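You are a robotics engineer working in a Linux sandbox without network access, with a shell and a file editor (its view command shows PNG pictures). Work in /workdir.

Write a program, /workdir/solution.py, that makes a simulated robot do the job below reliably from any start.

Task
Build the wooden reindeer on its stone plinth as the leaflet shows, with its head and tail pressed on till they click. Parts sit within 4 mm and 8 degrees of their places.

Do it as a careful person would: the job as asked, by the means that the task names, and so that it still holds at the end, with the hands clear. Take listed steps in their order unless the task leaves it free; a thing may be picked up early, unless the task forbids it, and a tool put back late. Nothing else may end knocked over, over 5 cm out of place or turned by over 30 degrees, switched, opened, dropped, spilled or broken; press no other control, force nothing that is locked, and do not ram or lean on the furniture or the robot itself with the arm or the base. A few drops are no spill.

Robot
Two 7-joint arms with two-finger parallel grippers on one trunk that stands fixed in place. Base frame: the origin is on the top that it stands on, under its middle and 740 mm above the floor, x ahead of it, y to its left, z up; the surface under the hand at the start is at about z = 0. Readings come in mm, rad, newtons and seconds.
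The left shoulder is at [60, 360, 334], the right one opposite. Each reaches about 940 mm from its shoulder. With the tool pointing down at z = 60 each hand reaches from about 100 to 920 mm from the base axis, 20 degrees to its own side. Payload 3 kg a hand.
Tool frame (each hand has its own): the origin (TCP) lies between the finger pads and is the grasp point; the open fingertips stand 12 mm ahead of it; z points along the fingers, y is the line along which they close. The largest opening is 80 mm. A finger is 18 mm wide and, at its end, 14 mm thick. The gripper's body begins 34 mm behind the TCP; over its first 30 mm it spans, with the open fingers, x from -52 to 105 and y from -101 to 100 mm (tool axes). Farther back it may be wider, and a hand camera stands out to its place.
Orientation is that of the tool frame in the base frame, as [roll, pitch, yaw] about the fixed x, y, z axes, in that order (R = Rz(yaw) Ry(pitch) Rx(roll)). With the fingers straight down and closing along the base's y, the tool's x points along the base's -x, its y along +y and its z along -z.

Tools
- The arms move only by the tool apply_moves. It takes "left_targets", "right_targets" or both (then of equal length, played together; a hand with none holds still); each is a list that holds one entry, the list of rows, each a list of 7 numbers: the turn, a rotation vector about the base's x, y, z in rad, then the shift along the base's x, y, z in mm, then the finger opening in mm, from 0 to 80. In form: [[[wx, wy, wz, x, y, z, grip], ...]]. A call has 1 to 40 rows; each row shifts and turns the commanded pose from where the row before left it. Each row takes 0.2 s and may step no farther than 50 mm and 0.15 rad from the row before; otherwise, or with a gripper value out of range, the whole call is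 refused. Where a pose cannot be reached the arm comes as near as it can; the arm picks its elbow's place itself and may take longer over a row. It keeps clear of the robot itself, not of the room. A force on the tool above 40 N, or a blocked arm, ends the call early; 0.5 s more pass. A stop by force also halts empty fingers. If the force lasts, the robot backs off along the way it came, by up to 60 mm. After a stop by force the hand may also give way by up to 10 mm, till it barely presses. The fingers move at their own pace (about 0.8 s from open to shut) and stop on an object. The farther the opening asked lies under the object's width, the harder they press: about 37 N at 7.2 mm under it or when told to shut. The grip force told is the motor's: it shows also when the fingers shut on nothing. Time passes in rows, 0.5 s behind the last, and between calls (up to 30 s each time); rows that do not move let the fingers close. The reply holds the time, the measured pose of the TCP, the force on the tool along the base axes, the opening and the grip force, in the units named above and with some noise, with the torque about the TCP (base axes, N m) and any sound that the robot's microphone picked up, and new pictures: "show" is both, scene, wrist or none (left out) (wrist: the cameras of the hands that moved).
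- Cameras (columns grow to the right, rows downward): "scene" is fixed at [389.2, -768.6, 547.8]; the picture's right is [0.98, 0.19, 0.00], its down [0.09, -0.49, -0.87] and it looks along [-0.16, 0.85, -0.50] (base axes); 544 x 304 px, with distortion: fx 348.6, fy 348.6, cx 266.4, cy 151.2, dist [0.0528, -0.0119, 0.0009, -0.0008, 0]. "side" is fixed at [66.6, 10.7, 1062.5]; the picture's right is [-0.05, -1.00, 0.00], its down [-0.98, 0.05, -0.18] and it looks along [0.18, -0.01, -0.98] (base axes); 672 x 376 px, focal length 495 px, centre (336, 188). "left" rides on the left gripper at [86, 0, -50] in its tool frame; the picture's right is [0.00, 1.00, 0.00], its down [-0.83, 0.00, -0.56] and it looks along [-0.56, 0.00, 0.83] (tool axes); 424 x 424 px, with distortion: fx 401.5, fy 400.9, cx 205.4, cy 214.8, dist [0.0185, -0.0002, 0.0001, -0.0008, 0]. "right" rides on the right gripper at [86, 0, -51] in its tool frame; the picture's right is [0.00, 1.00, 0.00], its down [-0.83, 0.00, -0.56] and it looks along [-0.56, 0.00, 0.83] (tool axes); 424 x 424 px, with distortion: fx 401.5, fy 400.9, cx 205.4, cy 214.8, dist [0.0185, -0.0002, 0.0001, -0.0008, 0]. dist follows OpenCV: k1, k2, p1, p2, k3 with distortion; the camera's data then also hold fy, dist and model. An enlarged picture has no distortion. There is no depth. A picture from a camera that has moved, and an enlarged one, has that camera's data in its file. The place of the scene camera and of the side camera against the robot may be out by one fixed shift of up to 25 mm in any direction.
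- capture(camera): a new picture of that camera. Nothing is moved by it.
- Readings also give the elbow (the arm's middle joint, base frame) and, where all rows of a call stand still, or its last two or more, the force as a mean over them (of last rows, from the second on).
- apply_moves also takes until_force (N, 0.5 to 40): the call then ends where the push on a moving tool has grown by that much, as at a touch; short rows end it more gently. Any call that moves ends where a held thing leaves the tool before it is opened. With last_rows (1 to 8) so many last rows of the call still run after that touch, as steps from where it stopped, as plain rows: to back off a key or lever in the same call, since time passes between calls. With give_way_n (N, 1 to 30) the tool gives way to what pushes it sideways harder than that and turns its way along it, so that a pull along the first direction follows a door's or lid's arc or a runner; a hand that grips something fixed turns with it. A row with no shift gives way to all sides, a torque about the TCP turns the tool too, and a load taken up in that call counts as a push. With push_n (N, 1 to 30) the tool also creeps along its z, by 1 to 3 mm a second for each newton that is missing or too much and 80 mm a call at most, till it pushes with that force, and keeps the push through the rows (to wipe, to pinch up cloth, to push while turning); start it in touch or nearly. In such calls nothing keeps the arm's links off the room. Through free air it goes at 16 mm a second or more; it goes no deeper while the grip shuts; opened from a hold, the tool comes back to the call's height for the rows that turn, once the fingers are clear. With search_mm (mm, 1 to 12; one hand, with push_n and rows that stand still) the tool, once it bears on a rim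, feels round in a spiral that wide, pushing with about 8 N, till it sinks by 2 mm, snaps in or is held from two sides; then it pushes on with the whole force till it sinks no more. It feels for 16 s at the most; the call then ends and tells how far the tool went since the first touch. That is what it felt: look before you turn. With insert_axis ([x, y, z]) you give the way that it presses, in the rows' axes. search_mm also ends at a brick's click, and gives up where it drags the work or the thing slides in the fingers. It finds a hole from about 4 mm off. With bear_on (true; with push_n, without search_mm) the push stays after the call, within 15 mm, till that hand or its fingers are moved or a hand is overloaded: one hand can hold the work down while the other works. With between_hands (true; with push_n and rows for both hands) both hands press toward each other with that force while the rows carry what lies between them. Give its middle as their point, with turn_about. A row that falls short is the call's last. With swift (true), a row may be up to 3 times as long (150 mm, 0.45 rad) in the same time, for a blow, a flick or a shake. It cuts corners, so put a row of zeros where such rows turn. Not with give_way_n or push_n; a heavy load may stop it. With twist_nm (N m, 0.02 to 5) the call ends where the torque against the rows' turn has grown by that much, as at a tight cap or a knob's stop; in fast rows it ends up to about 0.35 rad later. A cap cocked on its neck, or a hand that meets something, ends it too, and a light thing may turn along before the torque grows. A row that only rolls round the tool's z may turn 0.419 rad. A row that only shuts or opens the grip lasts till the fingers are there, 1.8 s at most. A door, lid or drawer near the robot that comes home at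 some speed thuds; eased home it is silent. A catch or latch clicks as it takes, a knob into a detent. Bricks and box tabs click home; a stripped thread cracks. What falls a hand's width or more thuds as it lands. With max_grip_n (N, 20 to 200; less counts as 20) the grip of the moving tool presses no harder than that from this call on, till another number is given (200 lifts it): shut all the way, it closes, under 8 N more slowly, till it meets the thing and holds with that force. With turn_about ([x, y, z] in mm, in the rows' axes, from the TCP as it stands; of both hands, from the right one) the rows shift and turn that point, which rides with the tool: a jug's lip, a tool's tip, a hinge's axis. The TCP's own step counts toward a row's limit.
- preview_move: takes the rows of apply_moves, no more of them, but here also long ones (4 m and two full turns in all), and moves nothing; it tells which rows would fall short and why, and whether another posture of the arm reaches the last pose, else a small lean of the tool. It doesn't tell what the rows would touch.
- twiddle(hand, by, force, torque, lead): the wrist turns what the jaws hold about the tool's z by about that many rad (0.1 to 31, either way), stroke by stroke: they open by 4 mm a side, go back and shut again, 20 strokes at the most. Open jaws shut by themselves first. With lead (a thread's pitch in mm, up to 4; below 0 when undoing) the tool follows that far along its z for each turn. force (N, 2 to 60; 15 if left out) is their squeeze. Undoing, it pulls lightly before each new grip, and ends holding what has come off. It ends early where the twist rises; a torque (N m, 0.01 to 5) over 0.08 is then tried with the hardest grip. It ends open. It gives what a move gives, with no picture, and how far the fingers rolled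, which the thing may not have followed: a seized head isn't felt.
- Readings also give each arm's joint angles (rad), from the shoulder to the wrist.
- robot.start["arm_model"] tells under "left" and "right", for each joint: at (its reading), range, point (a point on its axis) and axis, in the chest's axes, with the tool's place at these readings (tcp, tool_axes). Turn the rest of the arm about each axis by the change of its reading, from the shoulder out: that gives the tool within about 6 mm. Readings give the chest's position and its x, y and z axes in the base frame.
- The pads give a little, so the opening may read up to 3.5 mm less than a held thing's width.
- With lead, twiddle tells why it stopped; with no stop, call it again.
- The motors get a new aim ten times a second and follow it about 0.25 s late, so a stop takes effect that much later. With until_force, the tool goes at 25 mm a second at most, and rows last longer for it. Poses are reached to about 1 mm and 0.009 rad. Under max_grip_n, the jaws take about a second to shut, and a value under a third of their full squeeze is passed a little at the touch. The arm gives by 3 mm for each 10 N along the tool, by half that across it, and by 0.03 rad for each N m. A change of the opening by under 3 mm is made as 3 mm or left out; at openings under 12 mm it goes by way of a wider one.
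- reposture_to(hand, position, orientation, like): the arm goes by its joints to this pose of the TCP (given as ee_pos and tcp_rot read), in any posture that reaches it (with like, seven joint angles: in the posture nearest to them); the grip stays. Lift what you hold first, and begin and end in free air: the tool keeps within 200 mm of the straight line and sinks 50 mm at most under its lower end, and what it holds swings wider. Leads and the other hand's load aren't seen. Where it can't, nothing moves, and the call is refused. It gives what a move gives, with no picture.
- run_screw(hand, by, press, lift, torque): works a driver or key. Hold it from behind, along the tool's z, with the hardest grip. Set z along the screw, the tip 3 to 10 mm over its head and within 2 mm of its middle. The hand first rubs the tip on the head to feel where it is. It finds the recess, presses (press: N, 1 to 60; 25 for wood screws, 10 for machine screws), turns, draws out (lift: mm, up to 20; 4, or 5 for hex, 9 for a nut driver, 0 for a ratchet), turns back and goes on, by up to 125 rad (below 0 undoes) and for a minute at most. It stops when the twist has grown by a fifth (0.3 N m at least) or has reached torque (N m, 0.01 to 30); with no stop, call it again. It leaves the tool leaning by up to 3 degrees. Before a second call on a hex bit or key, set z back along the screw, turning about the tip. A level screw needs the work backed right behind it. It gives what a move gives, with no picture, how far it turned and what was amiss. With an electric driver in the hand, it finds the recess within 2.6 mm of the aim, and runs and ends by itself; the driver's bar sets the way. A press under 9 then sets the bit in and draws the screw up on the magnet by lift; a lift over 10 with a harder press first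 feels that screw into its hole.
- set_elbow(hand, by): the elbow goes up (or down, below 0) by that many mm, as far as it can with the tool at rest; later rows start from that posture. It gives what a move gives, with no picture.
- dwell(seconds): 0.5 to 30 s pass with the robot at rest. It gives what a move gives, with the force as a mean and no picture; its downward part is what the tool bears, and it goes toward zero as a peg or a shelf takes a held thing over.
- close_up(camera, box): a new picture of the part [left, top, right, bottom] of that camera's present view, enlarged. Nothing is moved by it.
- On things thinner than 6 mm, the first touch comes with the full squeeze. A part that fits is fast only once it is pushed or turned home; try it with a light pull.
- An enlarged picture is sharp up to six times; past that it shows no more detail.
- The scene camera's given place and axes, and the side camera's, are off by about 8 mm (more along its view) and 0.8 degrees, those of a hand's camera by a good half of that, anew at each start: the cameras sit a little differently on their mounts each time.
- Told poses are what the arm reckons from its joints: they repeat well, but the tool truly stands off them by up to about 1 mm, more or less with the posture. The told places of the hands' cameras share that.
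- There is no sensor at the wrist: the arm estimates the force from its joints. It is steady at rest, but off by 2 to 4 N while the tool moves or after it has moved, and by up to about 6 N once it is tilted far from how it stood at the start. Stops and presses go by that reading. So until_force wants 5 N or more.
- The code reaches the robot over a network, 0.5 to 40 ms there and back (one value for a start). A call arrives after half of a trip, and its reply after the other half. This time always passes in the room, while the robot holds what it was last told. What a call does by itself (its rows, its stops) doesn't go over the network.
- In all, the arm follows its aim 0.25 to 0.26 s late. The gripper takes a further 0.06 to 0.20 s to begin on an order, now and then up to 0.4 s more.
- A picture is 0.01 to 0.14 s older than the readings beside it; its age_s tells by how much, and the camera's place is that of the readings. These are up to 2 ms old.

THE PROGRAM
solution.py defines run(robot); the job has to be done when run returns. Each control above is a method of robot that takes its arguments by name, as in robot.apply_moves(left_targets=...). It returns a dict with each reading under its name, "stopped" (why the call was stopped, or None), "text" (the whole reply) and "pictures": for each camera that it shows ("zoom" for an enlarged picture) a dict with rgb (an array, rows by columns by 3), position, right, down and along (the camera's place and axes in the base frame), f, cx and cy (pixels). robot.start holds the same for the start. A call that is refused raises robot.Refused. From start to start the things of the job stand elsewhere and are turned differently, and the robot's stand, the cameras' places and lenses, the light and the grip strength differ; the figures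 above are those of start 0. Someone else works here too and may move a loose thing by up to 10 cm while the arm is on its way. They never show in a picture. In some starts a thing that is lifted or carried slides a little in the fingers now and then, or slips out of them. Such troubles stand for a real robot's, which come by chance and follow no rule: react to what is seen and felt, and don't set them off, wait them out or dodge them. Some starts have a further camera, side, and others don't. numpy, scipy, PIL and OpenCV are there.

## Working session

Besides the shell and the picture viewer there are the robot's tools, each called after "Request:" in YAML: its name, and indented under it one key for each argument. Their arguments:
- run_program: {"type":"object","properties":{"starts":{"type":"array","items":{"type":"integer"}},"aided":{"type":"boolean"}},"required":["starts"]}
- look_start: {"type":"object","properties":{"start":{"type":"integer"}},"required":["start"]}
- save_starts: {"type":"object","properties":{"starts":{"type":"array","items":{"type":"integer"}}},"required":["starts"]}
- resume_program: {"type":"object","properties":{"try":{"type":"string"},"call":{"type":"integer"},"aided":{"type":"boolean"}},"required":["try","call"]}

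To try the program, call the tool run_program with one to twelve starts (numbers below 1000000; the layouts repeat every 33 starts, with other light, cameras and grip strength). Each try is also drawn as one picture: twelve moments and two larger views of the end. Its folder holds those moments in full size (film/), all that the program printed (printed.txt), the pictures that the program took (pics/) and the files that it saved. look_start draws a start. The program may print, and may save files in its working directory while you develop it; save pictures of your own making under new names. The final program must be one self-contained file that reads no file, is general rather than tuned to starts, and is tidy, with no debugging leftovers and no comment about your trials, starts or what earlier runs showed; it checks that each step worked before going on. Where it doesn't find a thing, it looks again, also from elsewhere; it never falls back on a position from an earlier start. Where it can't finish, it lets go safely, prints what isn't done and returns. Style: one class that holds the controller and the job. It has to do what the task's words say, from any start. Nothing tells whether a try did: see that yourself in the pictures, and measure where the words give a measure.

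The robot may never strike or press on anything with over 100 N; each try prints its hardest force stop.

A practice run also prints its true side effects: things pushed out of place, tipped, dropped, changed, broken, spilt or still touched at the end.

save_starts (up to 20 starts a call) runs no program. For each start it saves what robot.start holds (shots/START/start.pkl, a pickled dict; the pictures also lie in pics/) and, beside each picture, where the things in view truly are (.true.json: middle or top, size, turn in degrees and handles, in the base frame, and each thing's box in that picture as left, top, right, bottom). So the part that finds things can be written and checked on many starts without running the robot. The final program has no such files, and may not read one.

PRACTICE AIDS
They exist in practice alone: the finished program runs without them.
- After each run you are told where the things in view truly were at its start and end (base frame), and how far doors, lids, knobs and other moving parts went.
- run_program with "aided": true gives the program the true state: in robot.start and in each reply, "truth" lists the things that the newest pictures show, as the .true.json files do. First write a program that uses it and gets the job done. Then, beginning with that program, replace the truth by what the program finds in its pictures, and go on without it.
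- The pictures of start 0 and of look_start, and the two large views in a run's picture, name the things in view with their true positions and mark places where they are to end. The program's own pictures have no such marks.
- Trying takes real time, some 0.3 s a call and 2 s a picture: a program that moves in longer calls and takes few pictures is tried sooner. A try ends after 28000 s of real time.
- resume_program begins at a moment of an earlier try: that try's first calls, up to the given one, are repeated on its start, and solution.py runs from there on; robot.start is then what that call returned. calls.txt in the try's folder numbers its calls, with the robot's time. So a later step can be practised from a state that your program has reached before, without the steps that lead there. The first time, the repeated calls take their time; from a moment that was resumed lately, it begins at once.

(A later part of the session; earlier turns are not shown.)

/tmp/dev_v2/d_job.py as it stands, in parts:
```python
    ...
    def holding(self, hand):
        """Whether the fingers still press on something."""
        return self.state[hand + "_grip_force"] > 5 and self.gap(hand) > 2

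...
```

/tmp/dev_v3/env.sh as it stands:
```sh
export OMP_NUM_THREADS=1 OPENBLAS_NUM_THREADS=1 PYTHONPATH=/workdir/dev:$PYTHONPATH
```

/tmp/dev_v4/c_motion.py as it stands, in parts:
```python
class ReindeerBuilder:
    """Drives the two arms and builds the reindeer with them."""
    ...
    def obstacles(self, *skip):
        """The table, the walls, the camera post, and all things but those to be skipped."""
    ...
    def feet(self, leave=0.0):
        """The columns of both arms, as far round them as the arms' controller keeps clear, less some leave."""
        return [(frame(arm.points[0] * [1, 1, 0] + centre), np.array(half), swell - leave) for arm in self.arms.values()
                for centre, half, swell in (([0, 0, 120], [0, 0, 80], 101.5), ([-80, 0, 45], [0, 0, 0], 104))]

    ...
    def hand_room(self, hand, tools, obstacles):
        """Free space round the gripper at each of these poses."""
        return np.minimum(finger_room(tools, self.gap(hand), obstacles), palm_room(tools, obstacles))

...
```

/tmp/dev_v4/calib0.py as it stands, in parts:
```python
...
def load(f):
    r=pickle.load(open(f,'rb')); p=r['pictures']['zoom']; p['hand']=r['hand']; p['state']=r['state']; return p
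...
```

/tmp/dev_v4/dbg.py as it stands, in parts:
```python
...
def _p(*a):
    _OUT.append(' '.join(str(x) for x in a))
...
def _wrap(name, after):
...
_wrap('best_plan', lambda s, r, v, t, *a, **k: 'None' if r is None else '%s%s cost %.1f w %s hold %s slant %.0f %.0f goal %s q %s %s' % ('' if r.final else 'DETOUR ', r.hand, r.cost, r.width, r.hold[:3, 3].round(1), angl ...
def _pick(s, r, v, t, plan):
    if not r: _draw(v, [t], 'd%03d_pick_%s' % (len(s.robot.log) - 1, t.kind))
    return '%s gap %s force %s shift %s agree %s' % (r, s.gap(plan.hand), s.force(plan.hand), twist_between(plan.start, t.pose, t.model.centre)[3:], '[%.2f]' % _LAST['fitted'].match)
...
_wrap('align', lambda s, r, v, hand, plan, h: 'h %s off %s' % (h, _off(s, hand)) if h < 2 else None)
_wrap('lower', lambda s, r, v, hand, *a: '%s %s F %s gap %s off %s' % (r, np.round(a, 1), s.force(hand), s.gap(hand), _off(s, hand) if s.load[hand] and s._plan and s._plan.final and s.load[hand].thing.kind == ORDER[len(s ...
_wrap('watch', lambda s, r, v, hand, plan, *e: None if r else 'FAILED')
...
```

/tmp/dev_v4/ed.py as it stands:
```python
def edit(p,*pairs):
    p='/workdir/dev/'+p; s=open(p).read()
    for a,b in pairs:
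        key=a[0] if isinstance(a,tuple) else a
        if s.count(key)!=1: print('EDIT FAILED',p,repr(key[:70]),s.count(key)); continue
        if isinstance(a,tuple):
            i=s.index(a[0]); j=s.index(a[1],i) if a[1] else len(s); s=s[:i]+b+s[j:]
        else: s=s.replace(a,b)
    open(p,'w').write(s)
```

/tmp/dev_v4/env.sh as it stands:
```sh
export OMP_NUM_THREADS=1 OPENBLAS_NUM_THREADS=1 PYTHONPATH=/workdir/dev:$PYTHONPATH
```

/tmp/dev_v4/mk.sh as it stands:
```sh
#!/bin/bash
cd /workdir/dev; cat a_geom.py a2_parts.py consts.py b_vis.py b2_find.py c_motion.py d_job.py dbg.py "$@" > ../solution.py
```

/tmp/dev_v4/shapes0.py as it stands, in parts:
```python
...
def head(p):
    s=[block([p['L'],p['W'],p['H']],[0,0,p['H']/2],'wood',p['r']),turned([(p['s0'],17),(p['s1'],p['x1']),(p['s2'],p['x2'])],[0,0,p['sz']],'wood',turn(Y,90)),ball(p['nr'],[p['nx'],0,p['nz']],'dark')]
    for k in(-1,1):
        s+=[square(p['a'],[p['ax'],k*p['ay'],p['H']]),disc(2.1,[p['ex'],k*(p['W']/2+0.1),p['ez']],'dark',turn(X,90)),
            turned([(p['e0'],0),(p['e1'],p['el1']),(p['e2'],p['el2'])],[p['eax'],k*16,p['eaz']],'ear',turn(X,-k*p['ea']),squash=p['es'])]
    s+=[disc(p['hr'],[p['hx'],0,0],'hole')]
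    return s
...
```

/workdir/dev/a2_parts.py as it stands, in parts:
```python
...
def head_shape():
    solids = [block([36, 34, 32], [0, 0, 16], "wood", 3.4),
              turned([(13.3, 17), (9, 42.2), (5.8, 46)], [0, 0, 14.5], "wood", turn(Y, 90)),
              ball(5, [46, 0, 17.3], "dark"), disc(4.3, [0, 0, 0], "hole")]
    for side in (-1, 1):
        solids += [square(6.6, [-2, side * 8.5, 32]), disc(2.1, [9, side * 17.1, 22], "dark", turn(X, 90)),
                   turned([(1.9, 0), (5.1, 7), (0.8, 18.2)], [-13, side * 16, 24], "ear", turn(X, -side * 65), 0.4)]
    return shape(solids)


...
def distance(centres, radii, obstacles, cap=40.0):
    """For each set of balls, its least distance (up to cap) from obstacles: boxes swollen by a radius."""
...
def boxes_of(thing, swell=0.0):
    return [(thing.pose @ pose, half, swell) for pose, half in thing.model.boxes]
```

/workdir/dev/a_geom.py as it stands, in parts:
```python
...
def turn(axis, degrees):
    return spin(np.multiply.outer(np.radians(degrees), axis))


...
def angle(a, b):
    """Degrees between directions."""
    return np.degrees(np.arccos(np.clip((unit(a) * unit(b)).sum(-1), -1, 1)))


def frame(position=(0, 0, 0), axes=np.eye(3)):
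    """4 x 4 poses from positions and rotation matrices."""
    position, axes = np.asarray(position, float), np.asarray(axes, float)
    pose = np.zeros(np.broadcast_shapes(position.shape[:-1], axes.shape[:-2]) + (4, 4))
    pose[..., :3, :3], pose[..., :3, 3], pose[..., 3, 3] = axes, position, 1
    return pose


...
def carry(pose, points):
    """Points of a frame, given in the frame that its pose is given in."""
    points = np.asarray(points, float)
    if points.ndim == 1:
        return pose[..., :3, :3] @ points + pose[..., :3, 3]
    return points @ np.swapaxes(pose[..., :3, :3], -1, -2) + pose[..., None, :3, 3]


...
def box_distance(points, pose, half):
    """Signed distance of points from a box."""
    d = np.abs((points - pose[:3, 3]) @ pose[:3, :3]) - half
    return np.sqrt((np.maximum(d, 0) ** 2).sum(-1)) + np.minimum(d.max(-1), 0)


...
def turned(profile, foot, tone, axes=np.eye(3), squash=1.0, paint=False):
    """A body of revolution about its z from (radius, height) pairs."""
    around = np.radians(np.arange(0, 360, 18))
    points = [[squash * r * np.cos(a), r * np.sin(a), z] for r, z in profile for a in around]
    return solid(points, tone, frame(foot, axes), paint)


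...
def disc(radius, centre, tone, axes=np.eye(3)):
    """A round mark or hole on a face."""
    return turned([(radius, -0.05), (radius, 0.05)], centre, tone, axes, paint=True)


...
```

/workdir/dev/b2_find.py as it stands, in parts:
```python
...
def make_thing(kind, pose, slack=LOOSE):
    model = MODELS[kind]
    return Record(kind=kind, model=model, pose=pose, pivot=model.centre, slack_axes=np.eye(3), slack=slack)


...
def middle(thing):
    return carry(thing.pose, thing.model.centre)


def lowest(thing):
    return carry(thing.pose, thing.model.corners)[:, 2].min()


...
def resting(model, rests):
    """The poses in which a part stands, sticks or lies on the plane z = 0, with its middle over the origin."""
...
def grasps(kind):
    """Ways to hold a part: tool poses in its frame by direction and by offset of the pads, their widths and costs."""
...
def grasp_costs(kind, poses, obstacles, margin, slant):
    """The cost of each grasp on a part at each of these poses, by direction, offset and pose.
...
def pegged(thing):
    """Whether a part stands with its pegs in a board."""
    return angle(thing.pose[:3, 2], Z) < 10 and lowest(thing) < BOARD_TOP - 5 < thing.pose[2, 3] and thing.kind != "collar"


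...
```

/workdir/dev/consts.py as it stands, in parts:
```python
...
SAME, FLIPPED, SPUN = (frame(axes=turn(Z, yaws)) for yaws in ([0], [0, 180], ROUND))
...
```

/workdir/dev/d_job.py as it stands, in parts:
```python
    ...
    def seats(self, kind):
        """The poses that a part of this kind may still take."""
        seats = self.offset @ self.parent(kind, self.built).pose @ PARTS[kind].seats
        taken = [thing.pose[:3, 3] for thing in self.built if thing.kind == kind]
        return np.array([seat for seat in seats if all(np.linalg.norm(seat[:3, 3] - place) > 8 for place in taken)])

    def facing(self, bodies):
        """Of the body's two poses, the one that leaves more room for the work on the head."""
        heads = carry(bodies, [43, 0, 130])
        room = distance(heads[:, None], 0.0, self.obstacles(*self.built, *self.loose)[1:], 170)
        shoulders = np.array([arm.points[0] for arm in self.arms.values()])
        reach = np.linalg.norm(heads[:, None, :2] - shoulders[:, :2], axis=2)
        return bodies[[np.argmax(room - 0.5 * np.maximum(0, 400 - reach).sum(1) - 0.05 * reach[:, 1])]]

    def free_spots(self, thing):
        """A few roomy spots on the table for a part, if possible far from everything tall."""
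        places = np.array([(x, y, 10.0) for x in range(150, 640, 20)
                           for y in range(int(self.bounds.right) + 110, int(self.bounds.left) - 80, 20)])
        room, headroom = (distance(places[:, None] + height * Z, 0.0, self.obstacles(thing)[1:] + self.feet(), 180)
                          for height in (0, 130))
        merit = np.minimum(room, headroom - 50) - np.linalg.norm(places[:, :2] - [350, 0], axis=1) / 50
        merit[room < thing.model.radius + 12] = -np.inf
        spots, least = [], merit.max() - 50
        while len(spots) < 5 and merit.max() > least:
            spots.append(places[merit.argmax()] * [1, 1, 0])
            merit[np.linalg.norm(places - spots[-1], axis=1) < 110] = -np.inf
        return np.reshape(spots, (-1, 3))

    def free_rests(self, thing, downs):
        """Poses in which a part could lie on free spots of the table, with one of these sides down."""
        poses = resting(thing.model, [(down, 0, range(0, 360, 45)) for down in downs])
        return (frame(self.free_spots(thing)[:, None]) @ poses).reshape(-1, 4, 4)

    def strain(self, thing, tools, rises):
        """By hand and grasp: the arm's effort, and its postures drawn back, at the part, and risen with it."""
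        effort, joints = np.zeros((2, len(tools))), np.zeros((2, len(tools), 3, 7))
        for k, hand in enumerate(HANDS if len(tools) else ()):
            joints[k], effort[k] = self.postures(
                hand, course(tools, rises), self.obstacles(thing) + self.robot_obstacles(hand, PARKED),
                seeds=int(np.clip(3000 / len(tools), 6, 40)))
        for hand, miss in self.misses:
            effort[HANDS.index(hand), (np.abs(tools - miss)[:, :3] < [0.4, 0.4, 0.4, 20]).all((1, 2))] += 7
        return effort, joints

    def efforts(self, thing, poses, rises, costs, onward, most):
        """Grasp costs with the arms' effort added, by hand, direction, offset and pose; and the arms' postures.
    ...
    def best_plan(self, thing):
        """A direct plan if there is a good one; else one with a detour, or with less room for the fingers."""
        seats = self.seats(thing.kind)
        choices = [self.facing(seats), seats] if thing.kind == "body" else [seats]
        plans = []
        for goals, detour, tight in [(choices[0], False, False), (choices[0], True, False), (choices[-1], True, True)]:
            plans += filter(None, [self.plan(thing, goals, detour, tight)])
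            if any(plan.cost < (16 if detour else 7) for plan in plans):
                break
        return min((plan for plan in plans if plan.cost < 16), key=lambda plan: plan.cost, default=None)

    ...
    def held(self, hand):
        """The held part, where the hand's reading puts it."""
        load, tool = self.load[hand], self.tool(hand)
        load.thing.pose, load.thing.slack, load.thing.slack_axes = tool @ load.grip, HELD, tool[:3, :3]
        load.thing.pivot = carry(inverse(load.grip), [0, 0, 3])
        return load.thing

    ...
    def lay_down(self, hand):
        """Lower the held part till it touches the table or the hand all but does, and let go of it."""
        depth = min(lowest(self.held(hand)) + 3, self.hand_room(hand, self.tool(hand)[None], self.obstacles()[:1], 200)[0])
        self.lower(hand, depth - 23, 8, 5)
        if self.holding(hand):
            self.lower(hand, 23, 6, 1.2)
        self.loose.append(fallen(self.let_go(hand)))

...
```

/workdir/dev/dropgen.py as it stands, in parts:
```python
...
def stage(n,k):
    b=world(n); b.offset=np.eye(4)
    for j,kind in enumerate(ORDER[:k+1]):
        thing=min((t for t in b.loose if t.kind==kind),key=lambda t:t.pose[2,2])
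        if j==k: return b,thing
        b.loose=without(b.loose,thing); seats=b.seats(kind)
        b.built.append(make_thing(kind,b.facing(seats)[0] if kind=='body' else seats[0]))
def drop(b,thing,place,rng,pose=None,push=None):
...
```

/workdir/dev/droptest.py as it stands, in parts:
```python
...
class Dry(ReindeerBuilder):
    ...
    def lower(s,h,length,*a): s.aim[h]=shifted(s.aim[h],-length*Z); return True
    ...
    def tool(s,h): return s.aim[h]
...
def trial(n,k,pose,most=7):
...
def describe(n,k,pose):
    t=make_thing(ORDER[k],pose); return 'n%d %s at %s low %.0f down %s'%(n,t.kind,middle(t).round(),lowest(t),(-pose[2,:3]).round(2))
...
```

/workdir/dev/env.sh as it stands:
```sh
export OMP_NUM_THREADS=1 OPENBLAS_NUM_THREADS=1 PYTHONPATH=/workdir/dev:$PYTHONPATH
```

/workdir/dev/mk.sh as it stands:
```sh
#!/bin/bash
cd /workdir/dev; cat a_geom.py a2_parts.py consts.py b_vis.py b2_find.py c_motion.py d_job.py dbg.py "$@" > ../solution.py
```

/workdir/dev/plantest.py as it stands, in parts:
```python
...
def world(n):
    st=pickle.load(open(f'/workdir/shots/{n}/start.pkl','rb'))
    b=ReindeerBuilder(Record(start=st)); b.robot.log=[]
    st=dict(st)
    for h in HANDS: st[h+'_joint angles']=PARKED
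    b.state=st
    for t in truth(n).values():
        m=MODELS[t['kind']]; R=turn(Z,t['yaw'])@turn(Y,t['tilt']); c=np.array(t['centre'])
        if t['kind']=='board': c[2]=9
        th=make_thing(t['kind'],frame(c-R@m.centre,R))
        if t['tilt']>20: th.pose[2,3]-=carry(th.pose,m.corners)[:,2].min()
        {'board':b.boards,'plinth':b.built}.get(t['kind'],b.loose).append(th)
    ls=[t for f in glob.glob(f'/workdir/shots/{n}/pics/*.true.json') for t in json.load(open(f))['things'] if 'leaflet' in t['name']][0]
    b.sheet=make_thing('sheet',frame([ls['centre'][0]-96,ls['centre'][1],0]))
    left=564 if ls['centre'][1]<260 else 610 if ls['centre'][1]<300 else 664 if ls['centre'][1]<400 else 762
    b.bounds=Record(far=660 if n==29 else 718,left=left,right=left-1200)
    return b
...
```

```bash
cd /workdir; . dev/env.sh; python3 - <<'E'
from ed import edit
edit('a2_parts.py',
('''disc(2.1, [9, side * 17.1, 22], "dark", turn(X, 90)),
                   turned([(1.9, 0), (5.1, 7), (0.8, 18.2)], [-13, side * 16, 24], "ear", turn(X, -side * 65), 0.4)]
''','''disc(2.1, [9, side * 17.1, 22], "dark", turn(X, 90))]
        solids += [turned(profile, [-13, side * 16, 24], "ear", turn(X, -side * 65), 0.4)
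                   for profile in ([(1.9, 0), (5.1, 7), (3.4, 11.4)], [(3.4, 11.4), (0.8, 18.2)])]
'''))
E
./dev/mk.sh; python3 dev/droptest.py 2 52; for k in 1 2; do nohup python3 dev/droptest.py $k > /tmp/d$k.txt 2>&1 & done; sleep 500; grep -c OK /tmp/d1.txt /tmp/d2.txt; grep -h -v OK /tmp/d1.txt /tmp/d2.txt
```

```text
OK 2 52 n24 antler at [318. -64. 3.] low -0 down [-1. 0.01 0.01] lay(an l14) go(l6) 8s
/tmp/d1.txt:40
/tmp/d2.txt:30
```

```bash
sleep 575; grep -c OK /tmp/d1.txt /tmp/d2.txt; grep -h -v OK /tmp/d1.txt /tmp/d2.txt
```

```text
/tmp/d1.txt:75
/tmp/d2.txt:64
BAD 1 54 n8 leg at [163. 437. 52.] low 15 down [0.03 0.78 0.63] lay(le l5) STUCK 51s
```

```bash
sleep 575; grep -c OK /tmp/d1.txt /tmp/d2.txt; grep -h -v OK /tmp/d1.txt /tmp/d2.txt
```

```text
/tmp/d1.txt:112
/tmp/d2.txt:90
BAD 1 54 n8 leg at [163. 437. 52.] low 15 down [0.03 0.78 0.63] lay(le l5) STUCK 51s
BAD 2 64 n14 leg at [303. 204. 7.] low -0 down [ 1. 0. -0.02] pinch(r2 w45 s15) r15 ->[ 1. 0. -0.] f-0 pinch(r1 w45 s0) r0 ->[ 1. 0. -0.] f-0 pinch(r1 w45 s0) r0 ->[ 1. 0. -0.] f-0 pinch(r1 w45 s0) r0 ->[ 1. -0. -0.] f0 pinch(r1 w45 s0) r0 ->[ 1. -0. -0.] f-0 pinch(r1 w45 s0) r0 ->[ 1. -0. -0.] f0 pinch(r1 w45 s0) r0 ->[ 1. -0. -0.] f-0 ENDLESS 116s
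BAD 2 73 n25 leg at [370. 42. 8.] low -0 down [-1. -0. -0.02] pinch(l1 w45 s0) l0 ->[-1. -0. -0.] f0 pinch(l1 w45 s0) l0 ->[-1. -0. -0.] f0 pinch(l1 w45 s0) l0 ->[-1. -0. -0.] f0 pinch(l1 w45 s0) l0 ->[-1. -0. -0.] f0 pinch(l1 w45 s0) l0 ->[-1. -0. -0.] f-0 pinch(l1 w45 s0) l0 ->[-1. -0. -0.] f-0 pinch(l1 w45 s0) l0 ->[-1. -0. -0.] f0 ENDLESS 105s
BAD 2 89 n22 tail at [353. 85. 30.] low 22 down [ 0.98 -0.18 0.05] STUCK 31s
```

```bash
sleep 400; grep -c OK /tmp/d1.txt /tmp/d2.txt; grep -h -v OK /tmp/d1.txt /tmp/d2.txt; echo; grep -h -E 'DRAG|pinch.*pinch|lay.*lay' /tmp/d1.txt /tmp/d2.txt | cut -c1-260
```

```text
/tmp/d1.txt:134
/tmp/d2.txt:116
BAD 1 54 n8 leg at [163. 437. 52.] low 15 down [0.03 0.78 0.63] lay(le l5) STUCK 51s
BAD 2 64 n14 leg at [303. 204. 7.] low -0 down [ 1. 0. -0.02] pinch(r2 w45 s15) r15 ->[ 1. 0. -0.] f-0 pinch(r1 w45 s0) r0 ->[ 1. 0. -0.] f-0 pinch(r1 w45 s0) r0 ->[ 1. 0. -0.] f-0 pinch(r1 w45 s0) r0 ->[ 1. -0. -0.] f0 pinch(r1 w45 s0) r0 ->[ 1. -0. -0.] f-0 pinch(r1 w45 s0) r0 ->[ 1. -0. -0.] f0 pinch(r1 w45 s0) r0 ->[ 1. -0. -0.] f-0 ENDLESS 116s
BAD 2 73 n25 leg at [370. 42. 8.] low -0 down [-1. -0. -0.02] pinch(l1 w45 s0) l0 ->[-1. -0. -0.] f0 pinch(l1 w45 s0) l0 ->[-1. -0. -0.] f0 pinch(l1 w45 s0) l0 ->[-1. -0. -0.] f0 pinch(l1 w45 s0) l0 ->[-1. -0. -0.] f0 pinch(l1 w45 s0) l0 ->[-1. -0. -0.] f-0 pinch(l1 w45 s0) l0 ->[-1. -0. -0.] f-0 pinch(l1 w45 s0) l0 ->[-1. -0. -0.] f0 ENDLESS 105s
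BAD 2 89 n22 tail at [353. 85. 30.] low 22 down [ 0.98 -0.18 0.05] STUCK 31s

OK 1 49 n7 head at [318. -2. 22.] low -0 down [-0.2 0. 0.98] pinch(r8 w34 s0) r45 ->[ 0. -0. 1.] f-0 pinch(r7 w34 s15) r60 ->[-1. 0. 0.] f-0 go(l4) 70s
OK 1 50 n27 head at [249. -66. 16.] low -0 down [0.02 0. 1. ] pinch(l9 w34 s0) l60 ->[ 0. -0. 1.] f0 pinch(l9 w70 s15) l15 ->[ 0. -0. 1.] f0 pinch(l6 w34 s45) l45 ->[-1. -0. -0.] f0 go(l4) 102s
OK 1 77 n28 head at [ 341. -110. 23.] low -0 down [-0.24 0. 0.97] pinch(r9 w36 s0) r45 ->[ 0. -0. 1.] f-0 pinch(r7 w35 s30) r45 ->[-1. 0. 0.] f0 go(r2) 83s
OK 1 113 n7 head at [ 170. -360. 21.] low -0 down [ 0.01 -0.87 -0.49] l40DRAG2 l40DRAG16 pinch(r8 w6 s60) r60 ->[ 0. 0. -1.] f0 go(r0) 99s
OK 2 23 n29 head at [ 263. -259. 34.] low 18 down [0.02 0. 1. ] pinch(l9 w70 s0) l0 ->[ 0. -0. 1.] f0 pinch(l6 w34 s30) l45 ->[-1. 0. 0.] f0 go(l4) 70s
OK 2 40 n15 head at [ 298. -163. 16.] low -0 down [ 0.02 -0. 1. ] pinch(l9 w34 s15) l15 ->[ 0. -0. 1.] f0 pinch(r6 w34 s30) r45 ->[-1. 0. 0.] f-0 go(r5) 65s
OK 2 41 n32 head at [ 217. -184. 34.] low 18 down [0.01 0. 1. ] pinch(l7 w35 s30) l30 ->[ 0. -0. 1.] f0 pinch(r8 w34 s0) r60 ->[ 0. -0. 1.] f-0 pinch(r6 w34 s30) r45 ->[-1. 0. 0.] f0 go(r3) 112s
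BAD 2 64 n14 leg at [303. 204. 7.] low -0 down [ 1. 0. -0.02] pinch(r2 w45 s15) r15 ->[ 1. 0. -0.] f-0 pinch(r1 w45 s0) r0 ->[ 1. 0. -0.] f-0 pinch(r1 w45 s0) r0 ->[ 1. 0. -0.] f-0 pinch(r1 w45 s0) r0 ->[ 1. -0. -0.] f0 pinch(r1 w45 s0) r0 ->[ 1. -0. -0.] f-0 
OK 2 67 n7 head at [510. -82. 17.] low -0 down [ 0.38 -0.26 0.89] pinch(r10 w47 s0) r15 ->[ 0. -0. 1.] f0 pinch(r6 w34 s30) r45 ->[-1. 0. 0.] f0 lay(he l6) go(r3) 89s
BAD 2 73 n25 leg at [370. 42. 8.] low -0 down [-1. -0. -0.02] pinch(l1 w45 s0) l0 ->[-1. -0. -0.] f0 pinch(l1 w45 s0) l0 ->[-1. -0. -0.] f0 pinch(l1 w45 s0) l0 ->[-1. -0. -0.] f0 pinch(l1 w45 s0) l0 ->[-1. -0. -0.] f0 pinch(l1 w45 s0) l0 ->[-1. -0. -0.] f-0 pi
OK 2 74 n32 body at [341. 542. 18.] low -0 down [ 0. -0.98 0.21] pinch(l12 w20 s15) l15 ->[ 0. -1. -0.1] f0 pinch(r4 w21 s0) r60 ->[ 0. 0.1 -1. ] f0 go(r0) 67s
OK 2 83 n5 body at [254. -79. 28.] low -0 down [-0.17 -0.97 0.19] pinch(l7 w22 s0) l60 ->[ 0. -1. 0.2] f0 pinch(l7 w21 s15) l60 ->[ 0. 0.1 -1. ] f0 go(r1) 65s
```

```bash
cd /workdir; . dev/env.sh; cat > /tmp/u3.py <<'E'
from droptest import *
for i in (64,73):
    n,k,pose=pickle.load(open('/workdir/dev/drops2.pkl','rb'))[i]
    b,t=stage(n,k); t.pose=pose
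    print(describe(n,k,pose),k,'plinth',b.built[0].pose[:3,3].round(),b.built[0].pose[:2,0],[(o.kind,middle(o).round()) for o in b.built[1:]+b.loose],b.bounds.left,b.bounds.far,'sheet',b.sheet.pose[:2,3])
    holds,widths,own=grasps('leg'); seats=(b.seats('leg')[:,None]@FLIPPED).reshape(-1,4,4); fixed=b.obstacles(t)+b.feet()
    gc=grasp_costs('leg',seats,fixed,4,45)
    rests=b.free_rests(t,[X]); pc=grasp_costs('leg',rests,fixed,6,60)
    pl,j=b.efforts(t,seats,np.full(len(seats),70.),gc,own,1400)
    for w in np.flatnonzero(widths>40):
      if holds[w,0,0,2]<0.01 and holds[w,0,2,2]<0.01 and np.isfinite(own[w]).any():
        print(w,holds[w,0,:3,3].round(),holds[w,0,:3,2].round(2),'own %.1f'%own[w].min(),'goal',gc[w].min(0).round(1),'arm',pl[:,w].min(1).round(1).ravel(),'pick %.1f'%(pc[w]+own[w][:,None]).min(),(seats[0]@holds[w,0])[:3,2].round(2))
E
python3 /tmp/u3.py
```

```text
n14 leg at [303. 204.   7.] low -0 down [ 1.    0.   -0.02] 1 plinth [346. -59.  22.] [0.99 0.16] [('leg', array([306., -65.,  57.])), ('leg', array([303., 204.,   7.])), ('body', array([391., 228.,  60.])), ('collar', array([ 151., -246.,    6.])), ('antler', array([ 363., -259.,   44.])), ('antler', array([ 368., -319.,   44.])), ('head', array([ 271., -354.,   34.])), ('tail', array([ 355., -391.,   26.]))] 564 718 sheet [522. 210.]
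72 [-0.  0. 51.] [ 0.  0. -1.] own 1.1 goal [0. 0.] arm [0.3 0.2 0.2 0.2] pick inf [ 0.  0. -1.]
73 [-0.  0. 51.] [ 0.  0. -1.] own 1.1 goal [0. 0.] arm [0.2 0.3 0.2 0.2] pick inf [ 0.  0. -1.]
74 [ 1.  0. 51.] [-0.26  0.   -0.97] own 1.0 goal [0.1 0.2] arm [0.4 0.5 0.3 0.6] pick inf [-0.26 -0.04 -0.97]
75 [ 1.  0. 51.] [-0.26  0.   -0.97] own 1.0 goal [0.1 0.1] arm [0.4 0.6 0.3 0.6] pick inf [-0.26 -0.04 -0.97]
76 [ 2.  0. 51.] [-0.5   0.   -0.87] own 0.9 goal [0.4 inf] arm [0.7 inf 0.6 inf] pick inf [-0.49 -0.08 -0.87]
77 [ 2.  0. 51.] [-0.5   0.   -0.87] own 0.9 goal [0.4 0.4] arm [0.8 1.9 0.7 2.9] pick inf [-0.49 -0.08 -0.87]
78 [ 2.  0. 50.] [-0.71  0.   -0.71] own 0.8 goal [ 1. inf] arm [inf inf inf inf] pick inf [-0.7  -0.11 -0.71]
79 [ 2.  0. 50.] [-0.71  0.   -0.71] own 0.8 goal [1.2 1.4] arm [inf inf inf 6.3] pick inf [-0.7  -0.11 -0.71]
80 [ 3.  0. 50.] [-0.87  0.   -0.5 ] own 0.8 goal [1.8 inf] arm [inf inf inf inf] pick inf [-0.86 -0.14 -0.5 ]
81 [ 3.  0. 50.] [-0.87  0.   -0.5 ] own 0.8 goal [2.3 inf] arm [inf inf inf inf] pick inf [-0.86 -0.14 -0.5 ]
82 [ 3.  0. 49.] [-0.97  0.   -0.26] own 0.8 goal [2.9 inf] arm [inf inf inf inf] pick inf [-0.95 -0.15 -0.26]
83 [ 3.  0. 49.] [-0.97  0.   -0.26] own 0.8 goal [inf inf] arm [inf inf inf inf] pick inf [-0.95 -0.15 -0.26]
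84 [ 3.  0. 48.] [-1.  0. -0.] own 0.8 goal [inf inf] arm [inf inf inf inf] pick inf [-0.99 -0.16 -0.  ]
85 [ 3.  0. 48.] [-1.  0. -0.] own 0.8 goal [inf inf] arm [inf inf inf inf] pick inf [-0.99 -0.16 -0.  ]
124 [ 2.  0. 25.] [-0.5   0.   -0.87] own 2.5 goal [0.4 inf] arm [1.1 inf 1.  inf] pick inf [-0.49 -0.08 -0.87]
126 [ 2.  0. 24.] [-0.71  0.   -0.71] own 1.5 goal [ 1. inf] arm [inf inf inf inf] pick inf [-0.7  -0.11 -0.71]
127 [ 2.  0. 24.] [-0.71  0.   -0.71] own 2.0 goal [1.7 inf] arm [inf inf inf inf] pick inf [-0.7  -0.11 -0.71]
128 [ 3.  0. 24.] [-0.87  0.   -0.5 ] own 1.5 goal [1.8 inf] arm [inf inf inf inf] pick inf [-0.86 -0.14 -0.5 ]
129 [ 3.  0. 24.] [-0.87  0.   -0.5 ] own 1.5 goal [inf inf] arm [inf inf inf inf] pick inf [-0.86 -0.14 -0.5 ]
130 [ 3.  0. 23.] [-0.97  0.   -0.26] own 1.5 goal [inf inf] arm [inf inf inf inf] pick inf [-0.95 -0.15 -0.26]
131 [ 3.  0. 23.] [-0.97  0.   -0.26] own 1.5 goal [inf inf] arm [inf inf inf inf] pick inf [-0.95 -0.15 -0.26]
132 [ 3.  0. 22.] [-1.  0. -0.] own 1.5 goal [inf inf] arm [inf inf inf inf] pick inf [-0.99 -0.16 -0.  ]
133 [ 3.  0. 22.] [-1.  0. -0.] own 1.5 goal [inf inf] arm [inf inf inf inf] pick inf [-0.99 -0.16 -0.  ]
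n25 leg at [370.  42.   8.] low -0 down [-1.   -0.   -0.02] 1 plinth [ 481. -103.   22.] [0.98 0.19] [('leg', array([ 442., -111.,   57.])), ('leg', array([370.,  42.,   8.])), ('body', array([414., 236.,  60.])), ('collar', array([ 199., -263.,    6.])), ('antler', array([ 372., -317.,   44.])), ('antler', array([ 352., -373.,   44.])), ('head', array([ 250., -365.,   34.])), ('tail', array([ 311., -433.,   26.]))] 564 718 sheet [519. 225.]
72 [-0.  0. 51.] [ 0.  0. -1.] own 1.1 goal [0. 0.] arm [0.4 0.4 0.2 0.2] pick inf [ 0.  0. -1.]
73 [-0.  0. 51.] [ 0.  0. -1.] own 1.1 goal [0. 0.] arm [0.4 0.4 0.2 0.2] pick inf [ 0.  0. -1.]
74 [ 1.  0. 51.] [-0.26  0.   -0.97] own 1.0 goal [0.1 0.2] arm [1.4 0.5 1.  0.5] pick inf [-0.25 -0.05 -0.97]
75 [ 1.  0. 51.] [-0.26  0.   -0.97] own 1.0 goal [0.1 0.1] arm [1.3 0.6 0.4 0.4] pick inf [-0.25 -0.05 -0.97]
76 [ 2.  0. 51.] [-0.5   0.   -0.87] own 0.9 goal [inf inf] arm [inf inf inf inf] pick inf [-0.49 -0.1  -0.87]
77 [ 2.  0. 51.] [-0.5   0.   -0.87] own 0.9 goal [inf 0.4] arm [inf 1.3 inf 1.2] pick inf [-0.49 -0.1  -0.87]
78 [ 2.  0. 50.] [-0.71  0.   -0.71] own 0.8 goal [inf inf] arm [inf inf inf inf] pick inf [-0.69 -0.13 -0.71]
79 [ 2.  0. 50.] [-0.71  0.   -0.71] own 0.8 goal [inf 1.4] arm [inf inf inf  4.] pick inf [-0.69 -0.13 -0.71]
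80 [ 3.  0. 50.] [-0.87  0.   -0.5 ] own 0.8 goal [inf inf] arm [inf inf inf inf] pick inf [-0.85 -0.17 -0.5 ]
81 [ 3.  0. 50.] [-0.87  0.   -0.5 ] own 0.8 goal [inf inf] arm [inf inf inf inf] pick inf [-0.85 -0.17 -0.5 ]
82 [ 3.  0. 49.] [-0.97  0.   -0.26] own 0.8 goal [inf inf] arm [inf inf inf inf] pick inf [-0.95 -0.18 -0.26]
83 [ 3.  0. 49.] [-0.97  0.   -0.26] own 0.8 goal [inf inf] arm [inf inf inf inf] pick inf [-0.95 -0.18 -0.26]
84 [ 3.  0. 48.] [-1.  0. -0.] own 0.8 goal [inf inf] arm [inf inf inf inf] pick inf [-0.98 -0.19 -0.  ]
85 [ 3.  0. 48.] [-1.  0. -0.] own 0.8 goal [inf inf] arm [inf inf inf inf] pick inf [-0.98 -0.19 -0.  ]
124 [ 2.  0. 25.] [-0.5   0.   -0.87] own 2.5 goal [inf inf] arm [inf inf inf inf] pick inf [-0.49 -0.1  -0.87]
126 [ 2.  0. 24.] [-0.71  0.   -0.71] own 1.5 goal [inf inf] arm [inf inf inf inf] pick inf [-0.69 -0.13 -0.71]
127 [ 2.  0. 24.] [-0.71  0.   -0.71] own 2.0 goal [inf inf] arm [inf inf inf inf] pick inf [-0.69 -0.13 -0.71]
128 [ 3.  0. 24.] [-0.87  0.   -0.5 ] own 1.5 goal [inf inf] arm [inf inf inf inf] pick inf [-0.85 -0.17 -0.5 ]
129 [ 3.  0. 24.] [-0.87  0.   -0.5 ] own 1.5 goal [inf inf] arm [inf inf inf inf] pick inf [-0.85 -0.17 -0.5 ]
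130 [ 3.  0. 23.] [-0.97  0.   -0.26] own 1.5 goal [inf inf] arm [inf inf inf inf] pick inf [-0.95 -0.18 -0.26]
131 [ 3.  0. 23.] [-0.97  0.   -0.26] own 1.5 goal [inf inf] arm [inf inf inf inf] pick inf [-0.95 -0.18 -0.26]
132 [ 3.  0. 22.] [-1.  0. -0.] own 1.5 goal [inf inf] arm [inf inf inf inf] pick inf [-0.98 -0.19 -0.  ]
133 [ 3.  0. 22.] [-1.  0. -0.] own 1.5 goal [inf inf] arm [inf inf inf inf] pick inf [-0.98 -0.19 -0.  ]
```

```bash
cd /workdir; . dev/env.sh; grep -c OK /tmp/d1.txt /tmp/d2.txt; grep -h -v OK /tmp/d1.txt /tmp/d2.txt | cut -c1-100; python3 - <<'E'
from ed import edit
edit('b2_find.py',(' < thing.pose[2, 3] and thing.kind != "collar"',' < thing.pose[2, 3]'))
edit('d_job.py',
('while len(spots) < 5 and','while len(spots) < 4 and'),
(('    def free_rests(','    def strain('),'''    def edge_spots(self, thing):
        """A few free spots for a part along the boards' edges, where a hand can come at it from lower down."""
        ways = turn(Z, [0, 90, 180, 270])
        inset, outside = ([[x, y, 0] for y in (-55, 55)] for x in (132 - thing.model.radius, 220))
        places, hands = (np.reshape([carry(board.pose, points @ ways) for board in self.boards], (-1, 1, 3))
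                         for points in (inset, outside))
        obstacles = self.obstacles(thing, *self.boards)[1:] + self.feet()
        room = np.minimum(distance(places, thing.model.radius, obstacles, 80), distance(hands + 30 * Z, 50.0, obstacles, 80))
        return places[[k for k in np.argsort(-room)[:4] if room[k] > 25], 0]

    def free_rests(self, thing, downs):
        """Poses in which a part could lie on free spots, with one of these sides down."""
        spots = np.vstack([self.free_spots(thing), self.edge_spots(thing)])
        poses = resting(thing.model, [(down, 0, range(0, 360, 45)) for down in downs])
        return (frame(spots[:, None]) @ poses).reshape(-1, 4, 4)

'''),
('''        """Lower the held part till it touches the table or the hand all but does, and let go of it."""
        depth = min(lowest(self.held(hand)) + 3, self.hand_room(hand, self.tool(hand)[None], self.obstacles()[:1], 200)[0])
        self.lower(hand, depth - 23, 8, 5)
        if self.holding(hand):
            self.lower(hand, 23, 6, 1.2)
''','''        """Lower the held part till it touches down or the hand all but touches the table, and let go of it."""
        room = self.hand_room(hand, self.tool(hand)[None], self.obstacles()[:1], 200)[0]
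        self.lower(hand, min(lowest(self.held(hand)) + 3, room - 1) - 25, 8, 5)
        if self.holding(hand):
            self.lower(hand, 25, 6, 1.2)
'''))
E
./dev/mk.sh; pkill -f droptest; python3 dev/droptest.py 2 52 64 73 4 67 & python3 dev/droptest.py 1 46 50 77; wait
```

```text
/tmp/d1.txt:134
/tmp/d2.txt:119
BAD 1 54 n8 leg at [163. 437. 52.] low 15 down [0.03 0.78 0.63] lay(le l5) STUCK 51s
BAD 2 64 n14 leg at [303. 204. 7.] low -0 down [ 1. 0. -0.02] pinch(r2 w45 s15) r15 ->[ 1. 0. -0.] f
BAD 2 73 n25 leg at [370. 42. 8.] low -0 down [-1. -0. -0.02] pinch(l1 w45 s0) l0 ->[-1. -0. -0.] f0
BAD 2 89 n22 tail at [353. 85. 30.] low 22 down [ 0.98 -0.18 0.05] STUCK 31s
OK 2 52 n24 antler at [318. -64. 3.] low -0 down [-1. 0.01 0.01] lay(an r14) go(r6) 11s
OK 1 46 n32 leg at [353. 172. 29.] low -0 down [-0.13 0.95 0.28] pinch(l5 w34 s30) l45 ->[ 1. 0. -0.] f0 lay(le r7) go(r5) 25s
OK 1 50 n27 head at [249. -66. 16.] low -0 down [0.02 0. 1. ] lay(he l9) lay(he r7) go(r4) 35s
OK 1 77 n28 head at [ 341. -110. 23.] low -0 down [-0.24 0. 0.97] lay(he r7) lay(he r5) go(r2) 50s
BAD 2 64 n14 leg at [303. 204. 7.] low -0 down [ 1. 0. -0.02] pinch(r2 w45 s15) r15 ->[ 1. 0. -0.] f-0 pinch(r1 w45 s0) r0 ->[ 1. 0. -0.] f-0 pinch(r1 w45 s0) r0 ->[ 1. 0. -0.] f-0 pinch(r1 w45 s0) r0 ->[ 1. -0. -0.] f0 pinch(r1 w45 s0) r0 ->[ 1. -0. -0.] f-0 pinch(r1 w45 s0) r0 ->[ 1. -0. -0.] f0 pinch(r1 w45 s0) r0 ->[ 1. -0. -0.] f-0 ENDLESS 111s
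BAD 2 73 n25 leg at [370. 42. 8.] low -0 down [-1. -0. -0.02] pinch(l1 w45 s0) l0 ->[-1. -0. -0.] f0 pinch(l1 w45 s0) l0 ->[-1. -0. -0.] f0 pinch(l1 w45 s0) l0 ->[-1. -0. -0.] f-0 pinch(l1 w45 s0) l0 ->[-1. -0. -0.] f0 pinch(l1 w45 s0) l0 ->[-1. -0. -0.] f-0 pinch(l1 w45 s0) l0 ->[-1. -0. -0.] f-0 pinch(l1 w45 s0) l0 ->[-1. -0. -0.] f0 ENDLESS 127s
OK 2 4 n25 head at [ 307. -184. 16.] low -0 down [ 0.02 -0. 1. ] lay(he l9) lay(he l8) go(r6) 50s
OK 2 67 n7 head at [510. -82. 17.] low -0 down [ 0.38 -0.26 0.89] pinch(r10 w47 s0) r15 ->[ 0. -0. 1.] f0 lay(he r8) lay(he r6) go(r3) 98s
```

```bash
cd /workdir; . dev/env.sh; cat > /tmp/u3.py <<'E'
from droptest import *
for i in (64,):
    n,k,pose=pickle.load(open('/workdir/dev/drops2.pkl','rb'))[i]
    b,t=stage(n,k); t.pose=pose
    print(b.edge_spots(t),[(x.pose[:2,3],x.pose[:2,0]) for x in b.boards])
    holds,widths,own=grasps('leg'); seats=(b.seats('leg')[:,None]@FLIPPED).reshape(-1,4,4); fixed=b.obstacles(t)+b.feet()
    gc=grasp_costs('leg',seats,fixed,4,45)
    rests=b.free_rests(t,[X]); pc=grasp_costs('leg',rests,fixed,6,60)
    pl,j=b.efforts(t,seats,np.full(len(seats),70.),gc,own,1400)
    ly,j=b.efforts(t,rests,np.full(len(rests),70.),pc,own,1400)
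    for w in np.flatnonzero(widths>40):
      if holds[w,0,0,2]>0.4 and holds[w,0,2,2]<0.01 and np.isfinite(own[w]).any():
        print(w,holds[w,0,:3,3].round(),holds[w,0,:3,2].round(2),'own %.1f'%own[w].min(),'goal',gc[w].min(0).round(1),'arm',pl[:,w].min(1).round(1).ravel(),'pick',(pc[w]+own[w][:,None]).min(0).reshape(-1,8).min(1).round(1),'%.1f'%(ly[:,w].min(2)+own[w]+pl[:,w].min(2)).min())
    for w in (52,53,54,55,56,57): print(w,own[w].reshape(6,5).round(1).tolist())
E
python3 /tmp/u3.py
```

```text
[] [(array([ 356., -345.]), array([ 0.09, -1.  ]))]
60 [-3.  0. 48.] [1. 0. 0.] own 0.8 goal [inf inf] arm [inf inf inf inf] pick [1.1 1.1 1.1 1.1] inf
61 [-3.  0. 48.] [1. 0. 0.] own 0.8 goal [inf inf] arm [inf inf inf inf] pick [1.1 1.1 1.1 1.1] inf
62 [-3.  0. 49.] [ 0.97  0.   -0.26] own 0.8 goal [inf inf] arm [inf inf inf inf] pick [1.3 1.3 1.3 1.3] inf
63 [-3.  0. 49.] [ 0.97  0.   -0.26] own 0.8 goal [inf 2.9] arm [inf inf inf inf] pick [1.3 1.3 1.3 1.3] inf
64 [-3.  0. 50.] [ 0.87  0.   -0.5 ] own 0.8 goal [inf 2.3] arm [inf inf inf inf] pick [1.6 1.6 1.6 1.6] inf
65 [-3.  0. 50.] [ 0.87  0.   -0.5 ] own 0.8 goal [inf 1.8] arm [inf inf inf inf] pick [1.7 1.7 1.7 1.7] inf
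66 [-2.  0. 50.] [ 0.71  0.   -0.71] own 0.8 goal [1.4 1.2] arm [inf inf 6.6 inf] pick [2.  2.  2.  2.1] inf
67 [-2.  0. 50.] [ 0.71  0.   -0.71] own 0.8 goal [inf  1.] arm [inf inf inf inf] pick [inf inf inf inf] inf
68 [-1.  0. 51.] [ 0.5   0.   -0.87] own 0.9 goal [0.4 0.4] arm [1.9 0.8 2.9 0.7] pick [inf inf inf inf] inf
69 [-1.  0. 51.] [ 0.5   0.   -0.87] own 0.9 goal [inf 0.4] arm [inf 0.7 inf 0.6] pick [inf inf inf inf] inf
108 [-3.  0. 22.] [1. 0. 0.] own 1.5 goal [inf inf] arm [inf inf inf inf] pick [1.8 1.8 1.8 1.8] inf
109 [-3.  0. 22.] [1. 0. 0.] own 1.5 goal [inf inf] arm [inf inf inf inf] pick [1.8 1.8 1.8 1.8] inf
110 [-3.  0. 23.] [ 0.97  0.   -0.26] own 1.5 goal [inf inf] arm [inf inf inf inf] pick [2. 2. 2. 2.] inf
111 [-3.  0. 23.] [ 0.97  0.   -0.26] own 1.5 goal [inf inf] arm [inf inf inf inf] pick [2. 2. 2. 2.] inf
112 [-3.  0. 24.] [ 0.87  0.   -0.5 ] own 1.5 goal [inf inf] arm [inf inf inf inf] pick [2.3 2.3 2.3 2.3] inf
113 [-3.  0. 24.] [ 0.87  0.   -0.5 ] own 1.5 goal [inf 1.8] arm [inf inf inf inf] pick [2.4 2.4 2.4 2.4] inf
114 [-2.  0. 24.] [ 0.71  0.   -0.71] own 2.0 goal [inf 1.7] arm [inf inf inf inf] pick [2.8 2.8 2.8 2.8] inf
115 [-2.  0. 24.] [ 0.71  0.   -0.71] own 1.5 goal [inf  1.] arm [inf inf inf inf] pick [inf inf inf inf] inf
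117 [-1.  0. 25.] [ 0.5   0.   -0.87] own 2.5 goal [inf 0.4] arm [inf 1.1 inf 1. ] pick [inf inf inf inf] inf
52 [[inf, inf, inf, inf, inf], [inf, inf, inf, inf, inf], [inf, inf, inf, inf, inf], [inf, inf, inf, 1.5, inf], [inf, inf, inf, 1.8, inf], [inf, inf, inf, 2.1, inf]]
53 [[inf, inf, inf, inf, inf], [inf, inf, inf, inf, inf], [inf, inf, inf, inf, inf], [inf, inf, inf, inf, inf], [inf, inf, inf, inf, inf], [inf, inf, inf, inf, inf]]
54 [[0.8, 0.9, 0.9, 1.2, inf], [0.8, 1.0, 1.0, 1.3, inf], [0.9, 1.0, 1.0, 1.3, 1.3], [1.1, 1.2, 1.2, 1.5, 1.5], [1.3, 1.4, 1.4, 1.8, 1.8], [1.6, 1.7, 1.7, 2.1, 2.1]]
55 [[inf, inf, inf, inf, inf], [inf, inf, inf, inf, inf], [0.9, 1.0, 1.0, 1.3, 1.3], [1.1, 1.2, 1.2, 1.5, 1.5], [1.3, 1.4, 1.4, 1.8, 1.8], [1.6, 1.7, 1.7, 2.1, 2.1]]
56 [[0.8, 0.9, 0.9, 1.2, 1.2], [0.8, 1.0, 1.0, 1.3, 1.3], [0.9, 1.0, 1.0, 1.3, 1.3], [1.1, 1.2, 1.2, 1.5, 1.5], [1.3, 1.4, 1.4, 1.8, 1.8], [1.6, 1.7, 1.7, 2.1, 2.1]]
57 [[0.8, 0.9, 0.9, 1.2, 1.2], [0.8, 1.0, 1.0, 1.3, 1.3], [0.9, 1.0, 1.0, 1.3, 1.3], [1.1, 1.2, 1.2, 1.5, 1.5], [1.3, 1.4, 1.4, 1.8, 1.8], [1.6, 1.7, 1.7, 2.1, 2.1]]
```

```bash
cd /workdir; . dev/env.sh; python3 - <<'E'
from ed import edit
edit('d_job.py',
(('    def facing(','    def free_spots('),'''    def choice(self, kind, seats):
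        """The seats to be tried first: for a leg the farther one, for the body that with more room round the head."""
        if kind == "leg":
            return seats[[seats[:, 0, 3].argmax()]]
        if kind != "body":
            return seats
        heads = carry(seats, [43, 0, 130])
        room = distance(heads[:, None], 0.0, self.obstacles(*self.built, *self.loose)[1:], 170)
        shoulders = np.array([arm.points[0] for arm in self.arms.values()])
        reach = np.linalg.norm(heads[:, None, :2] - shoulders[:, :2], axis=2)
        return seats[[np.argmax(room - 0.5 * np.maximum(0, 400 - reach).sum(1) - 0.05 * reach[:, 1])]]

'''),
('''        choices = [self.facing(seats), seats] if thing.kind == "body" else [seats]
        plans = []
        for goals, detour, tight in [(choices[0], False, False), (choices[0], True, False), (choices[-1], True, True)]:''',
'''        choice, plans = self.choice(thing.kind, seats), []
        for goals, detour, tight in ((choice, False, False), (choice, True, False), (seats, True, True)):'''))
edit('dropgen.py',("b.facing(seats)[0] if kind=='body' else seats[0]","b.choice(kind,seats)[0]"))
edit('plantest.py',("    ls=[t for","""    b.offset=np.eye(4)
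    for kinds in (('leg','body'),('antler','head')):
        ps=np.array([middle(t) for t in b.loose if t.kind in kinds and t.pose[2,3]>15 and t.pose[2,2]>.9])
        if len(b.boards)<2 and not any(box_distance(ps.mean(0)*[1,1,0],*boxes_of(x)[0][:2])<5 for x in b.boards): b.boards.append(make_thing('board',frame([340,ps[:,1].mean(),18])))
    ls=[t for"""))
E
./dev/mk.sh; python3 dev/plantest.py $(seq 0 16) > /tmp/p1.txt 2>&1 & python3 dev/plantest.py $(seq 17 32) > /tmp/p2.txt 2>&1; wait; cat /tmp/p1.txt /tmp/p2.txt
```

```text
Still running in the background as job /tmp/bash_jobs.1000/520814a0f4ea (pid 6727).
```

```bash
cat /tmp/bash_jobs.1000/520814a0f4ea/stdout
```

```text
0  ta:L4.4(33,60) 35s
1  co:R6.4(15,0)->[ 457. -386.] co:R3.4(45,45) 87s
2  le:R7.6(1,0)->[ 550. -351.] le:R4.4(45,45) co:L4.2(35,15) he:L4.1(30,30) ta:R4.1(48,45) 33s
3  le:R8.0(14,75) ta:NONE 69s
4  le:R7.4(14,15)->[ 550. -191.] le:R3.9(45,45) co:L5.5(18,60) he:L4.2(0,0) 32s
5  le:R7.8(16,15)->[ 530. -461.] le:R4.2(45,45) ta:R4.2(48,45) 31s
6  le:L4.7(30,30) 27s
7  ta:R5.8(12,15)->[ 454. -286.] ta:R3.4(45,45) 53s
8  le:L5.3(30,30) ta:L5.3(18,75) 27s
9  ta:R8.5(15,0)->[ 459. -267.] ta:R3.2(45,45) 47s
10  le:R6.5(29,60) 27s
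11  le:R10.1(16,15)->[ 570. -251.]TIGHT le:R4.4(45,45) 40s
12  le:R7.5(16,15)->[ 570. -211.] le:R4.2(45,45) 34s
13  co:L5.9(30,60) 26s
14  le:R7.9(1,0)->[ 570. -251.] le:R5.1(30,60) 33s
15  le:R10.0(29,30)->[ 570. -441.] le:R4.2(45,45) 34s
16  ta:L5.5(18,75) 24s
17  le:R7.3(14,15)->[ 397. -342.] le:R3.5(45,45) ta:R6.5(18,75) 36s
18  le:R10.4(16,15)->[ 385. -505.] le:R5.3(45,45) 85s
19  29s
20  co:R4.7(15,15) 30s
21  le:R5.8(14,75) 30s
22  27s
23  le:R7.6(1,0)->[ 445. -121.] le:R4.1(45,45) 36s
24  le:R6.1(44,45) ta:R4.2(33,60) 26s
25  he:L4.3(15,15) 29s
26  30s
27  31s
28  31s
29  le:R9.4(16,15)->[ 510. -461.] le:R4.2(45,45) co:L4.1(15,15) 34s
30  co:L4.8(21,45) ta:R5.3(48,45) 23s
31  le:R7.2(29,60) co:R5.5(18,60) ta:L6.8(3,90) 31s
32  le:R7.4(16,15)->[ 570. -375.] le:R4.2(45,45) 35s
```

```bash
cd /workdir; . dev/env.sh; python3 - <<'E'
from ed import edit
edit('dbg.py',
("s._plan and s._plan.final and","getattr(s._plan, 'final', 0) and"),
("def _pick(s, r","""_wrap('pinch_plan', lambda s, r, v, t: 'None' if r is None else '%s cost %.1f w %.1f hold %s axis %s slant %.0f down %s' % (r.hand, r.cost, r.width, r.hold[:3, 3].round(1), r.hold[:3, 1].round(2), angle(r.lift, Z), -t.pose[2, :3]))
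def _pick(s, r"""))
E
cat > dev/sab.py <<'E'
SABOTAGE = 0.5
_press = ReindeerBuilder.press
def _press2(self, hand, length):
    if self.load[hand] and _RNG.random() < 0.6:
        return _p('     SABOTAGE no press')
    return _press(self, hand, length)
ReindeerBuilder.press = _press2
E
cat > /tmp/u4.py <<'E'
from droptest import *
for n,k in ((3,7),(18,3)):
    b,t=stage(n,k); print(n,trial(n,k,t.pose))
E
python3 /tmp/u4.py & python3 dev/droptest.py 2 64 73; wait; ./dev/mk.sh sab.py
```

```text
BAD 2 64 n14 leg at [303. 204. 7.] low -0 down [ 1. 0. -0.02] STUCK 19s
OK 2 73 n25 leg at [370. 42. 8.] low -0 down [-1. -0. -0.02] go(l6) 1s
3 (True, ' pinch(r2 w7 s15) r15 ->[ 1. -0.  0.] f-0 go(r6)')
18 (True, ' go(l4)')
```

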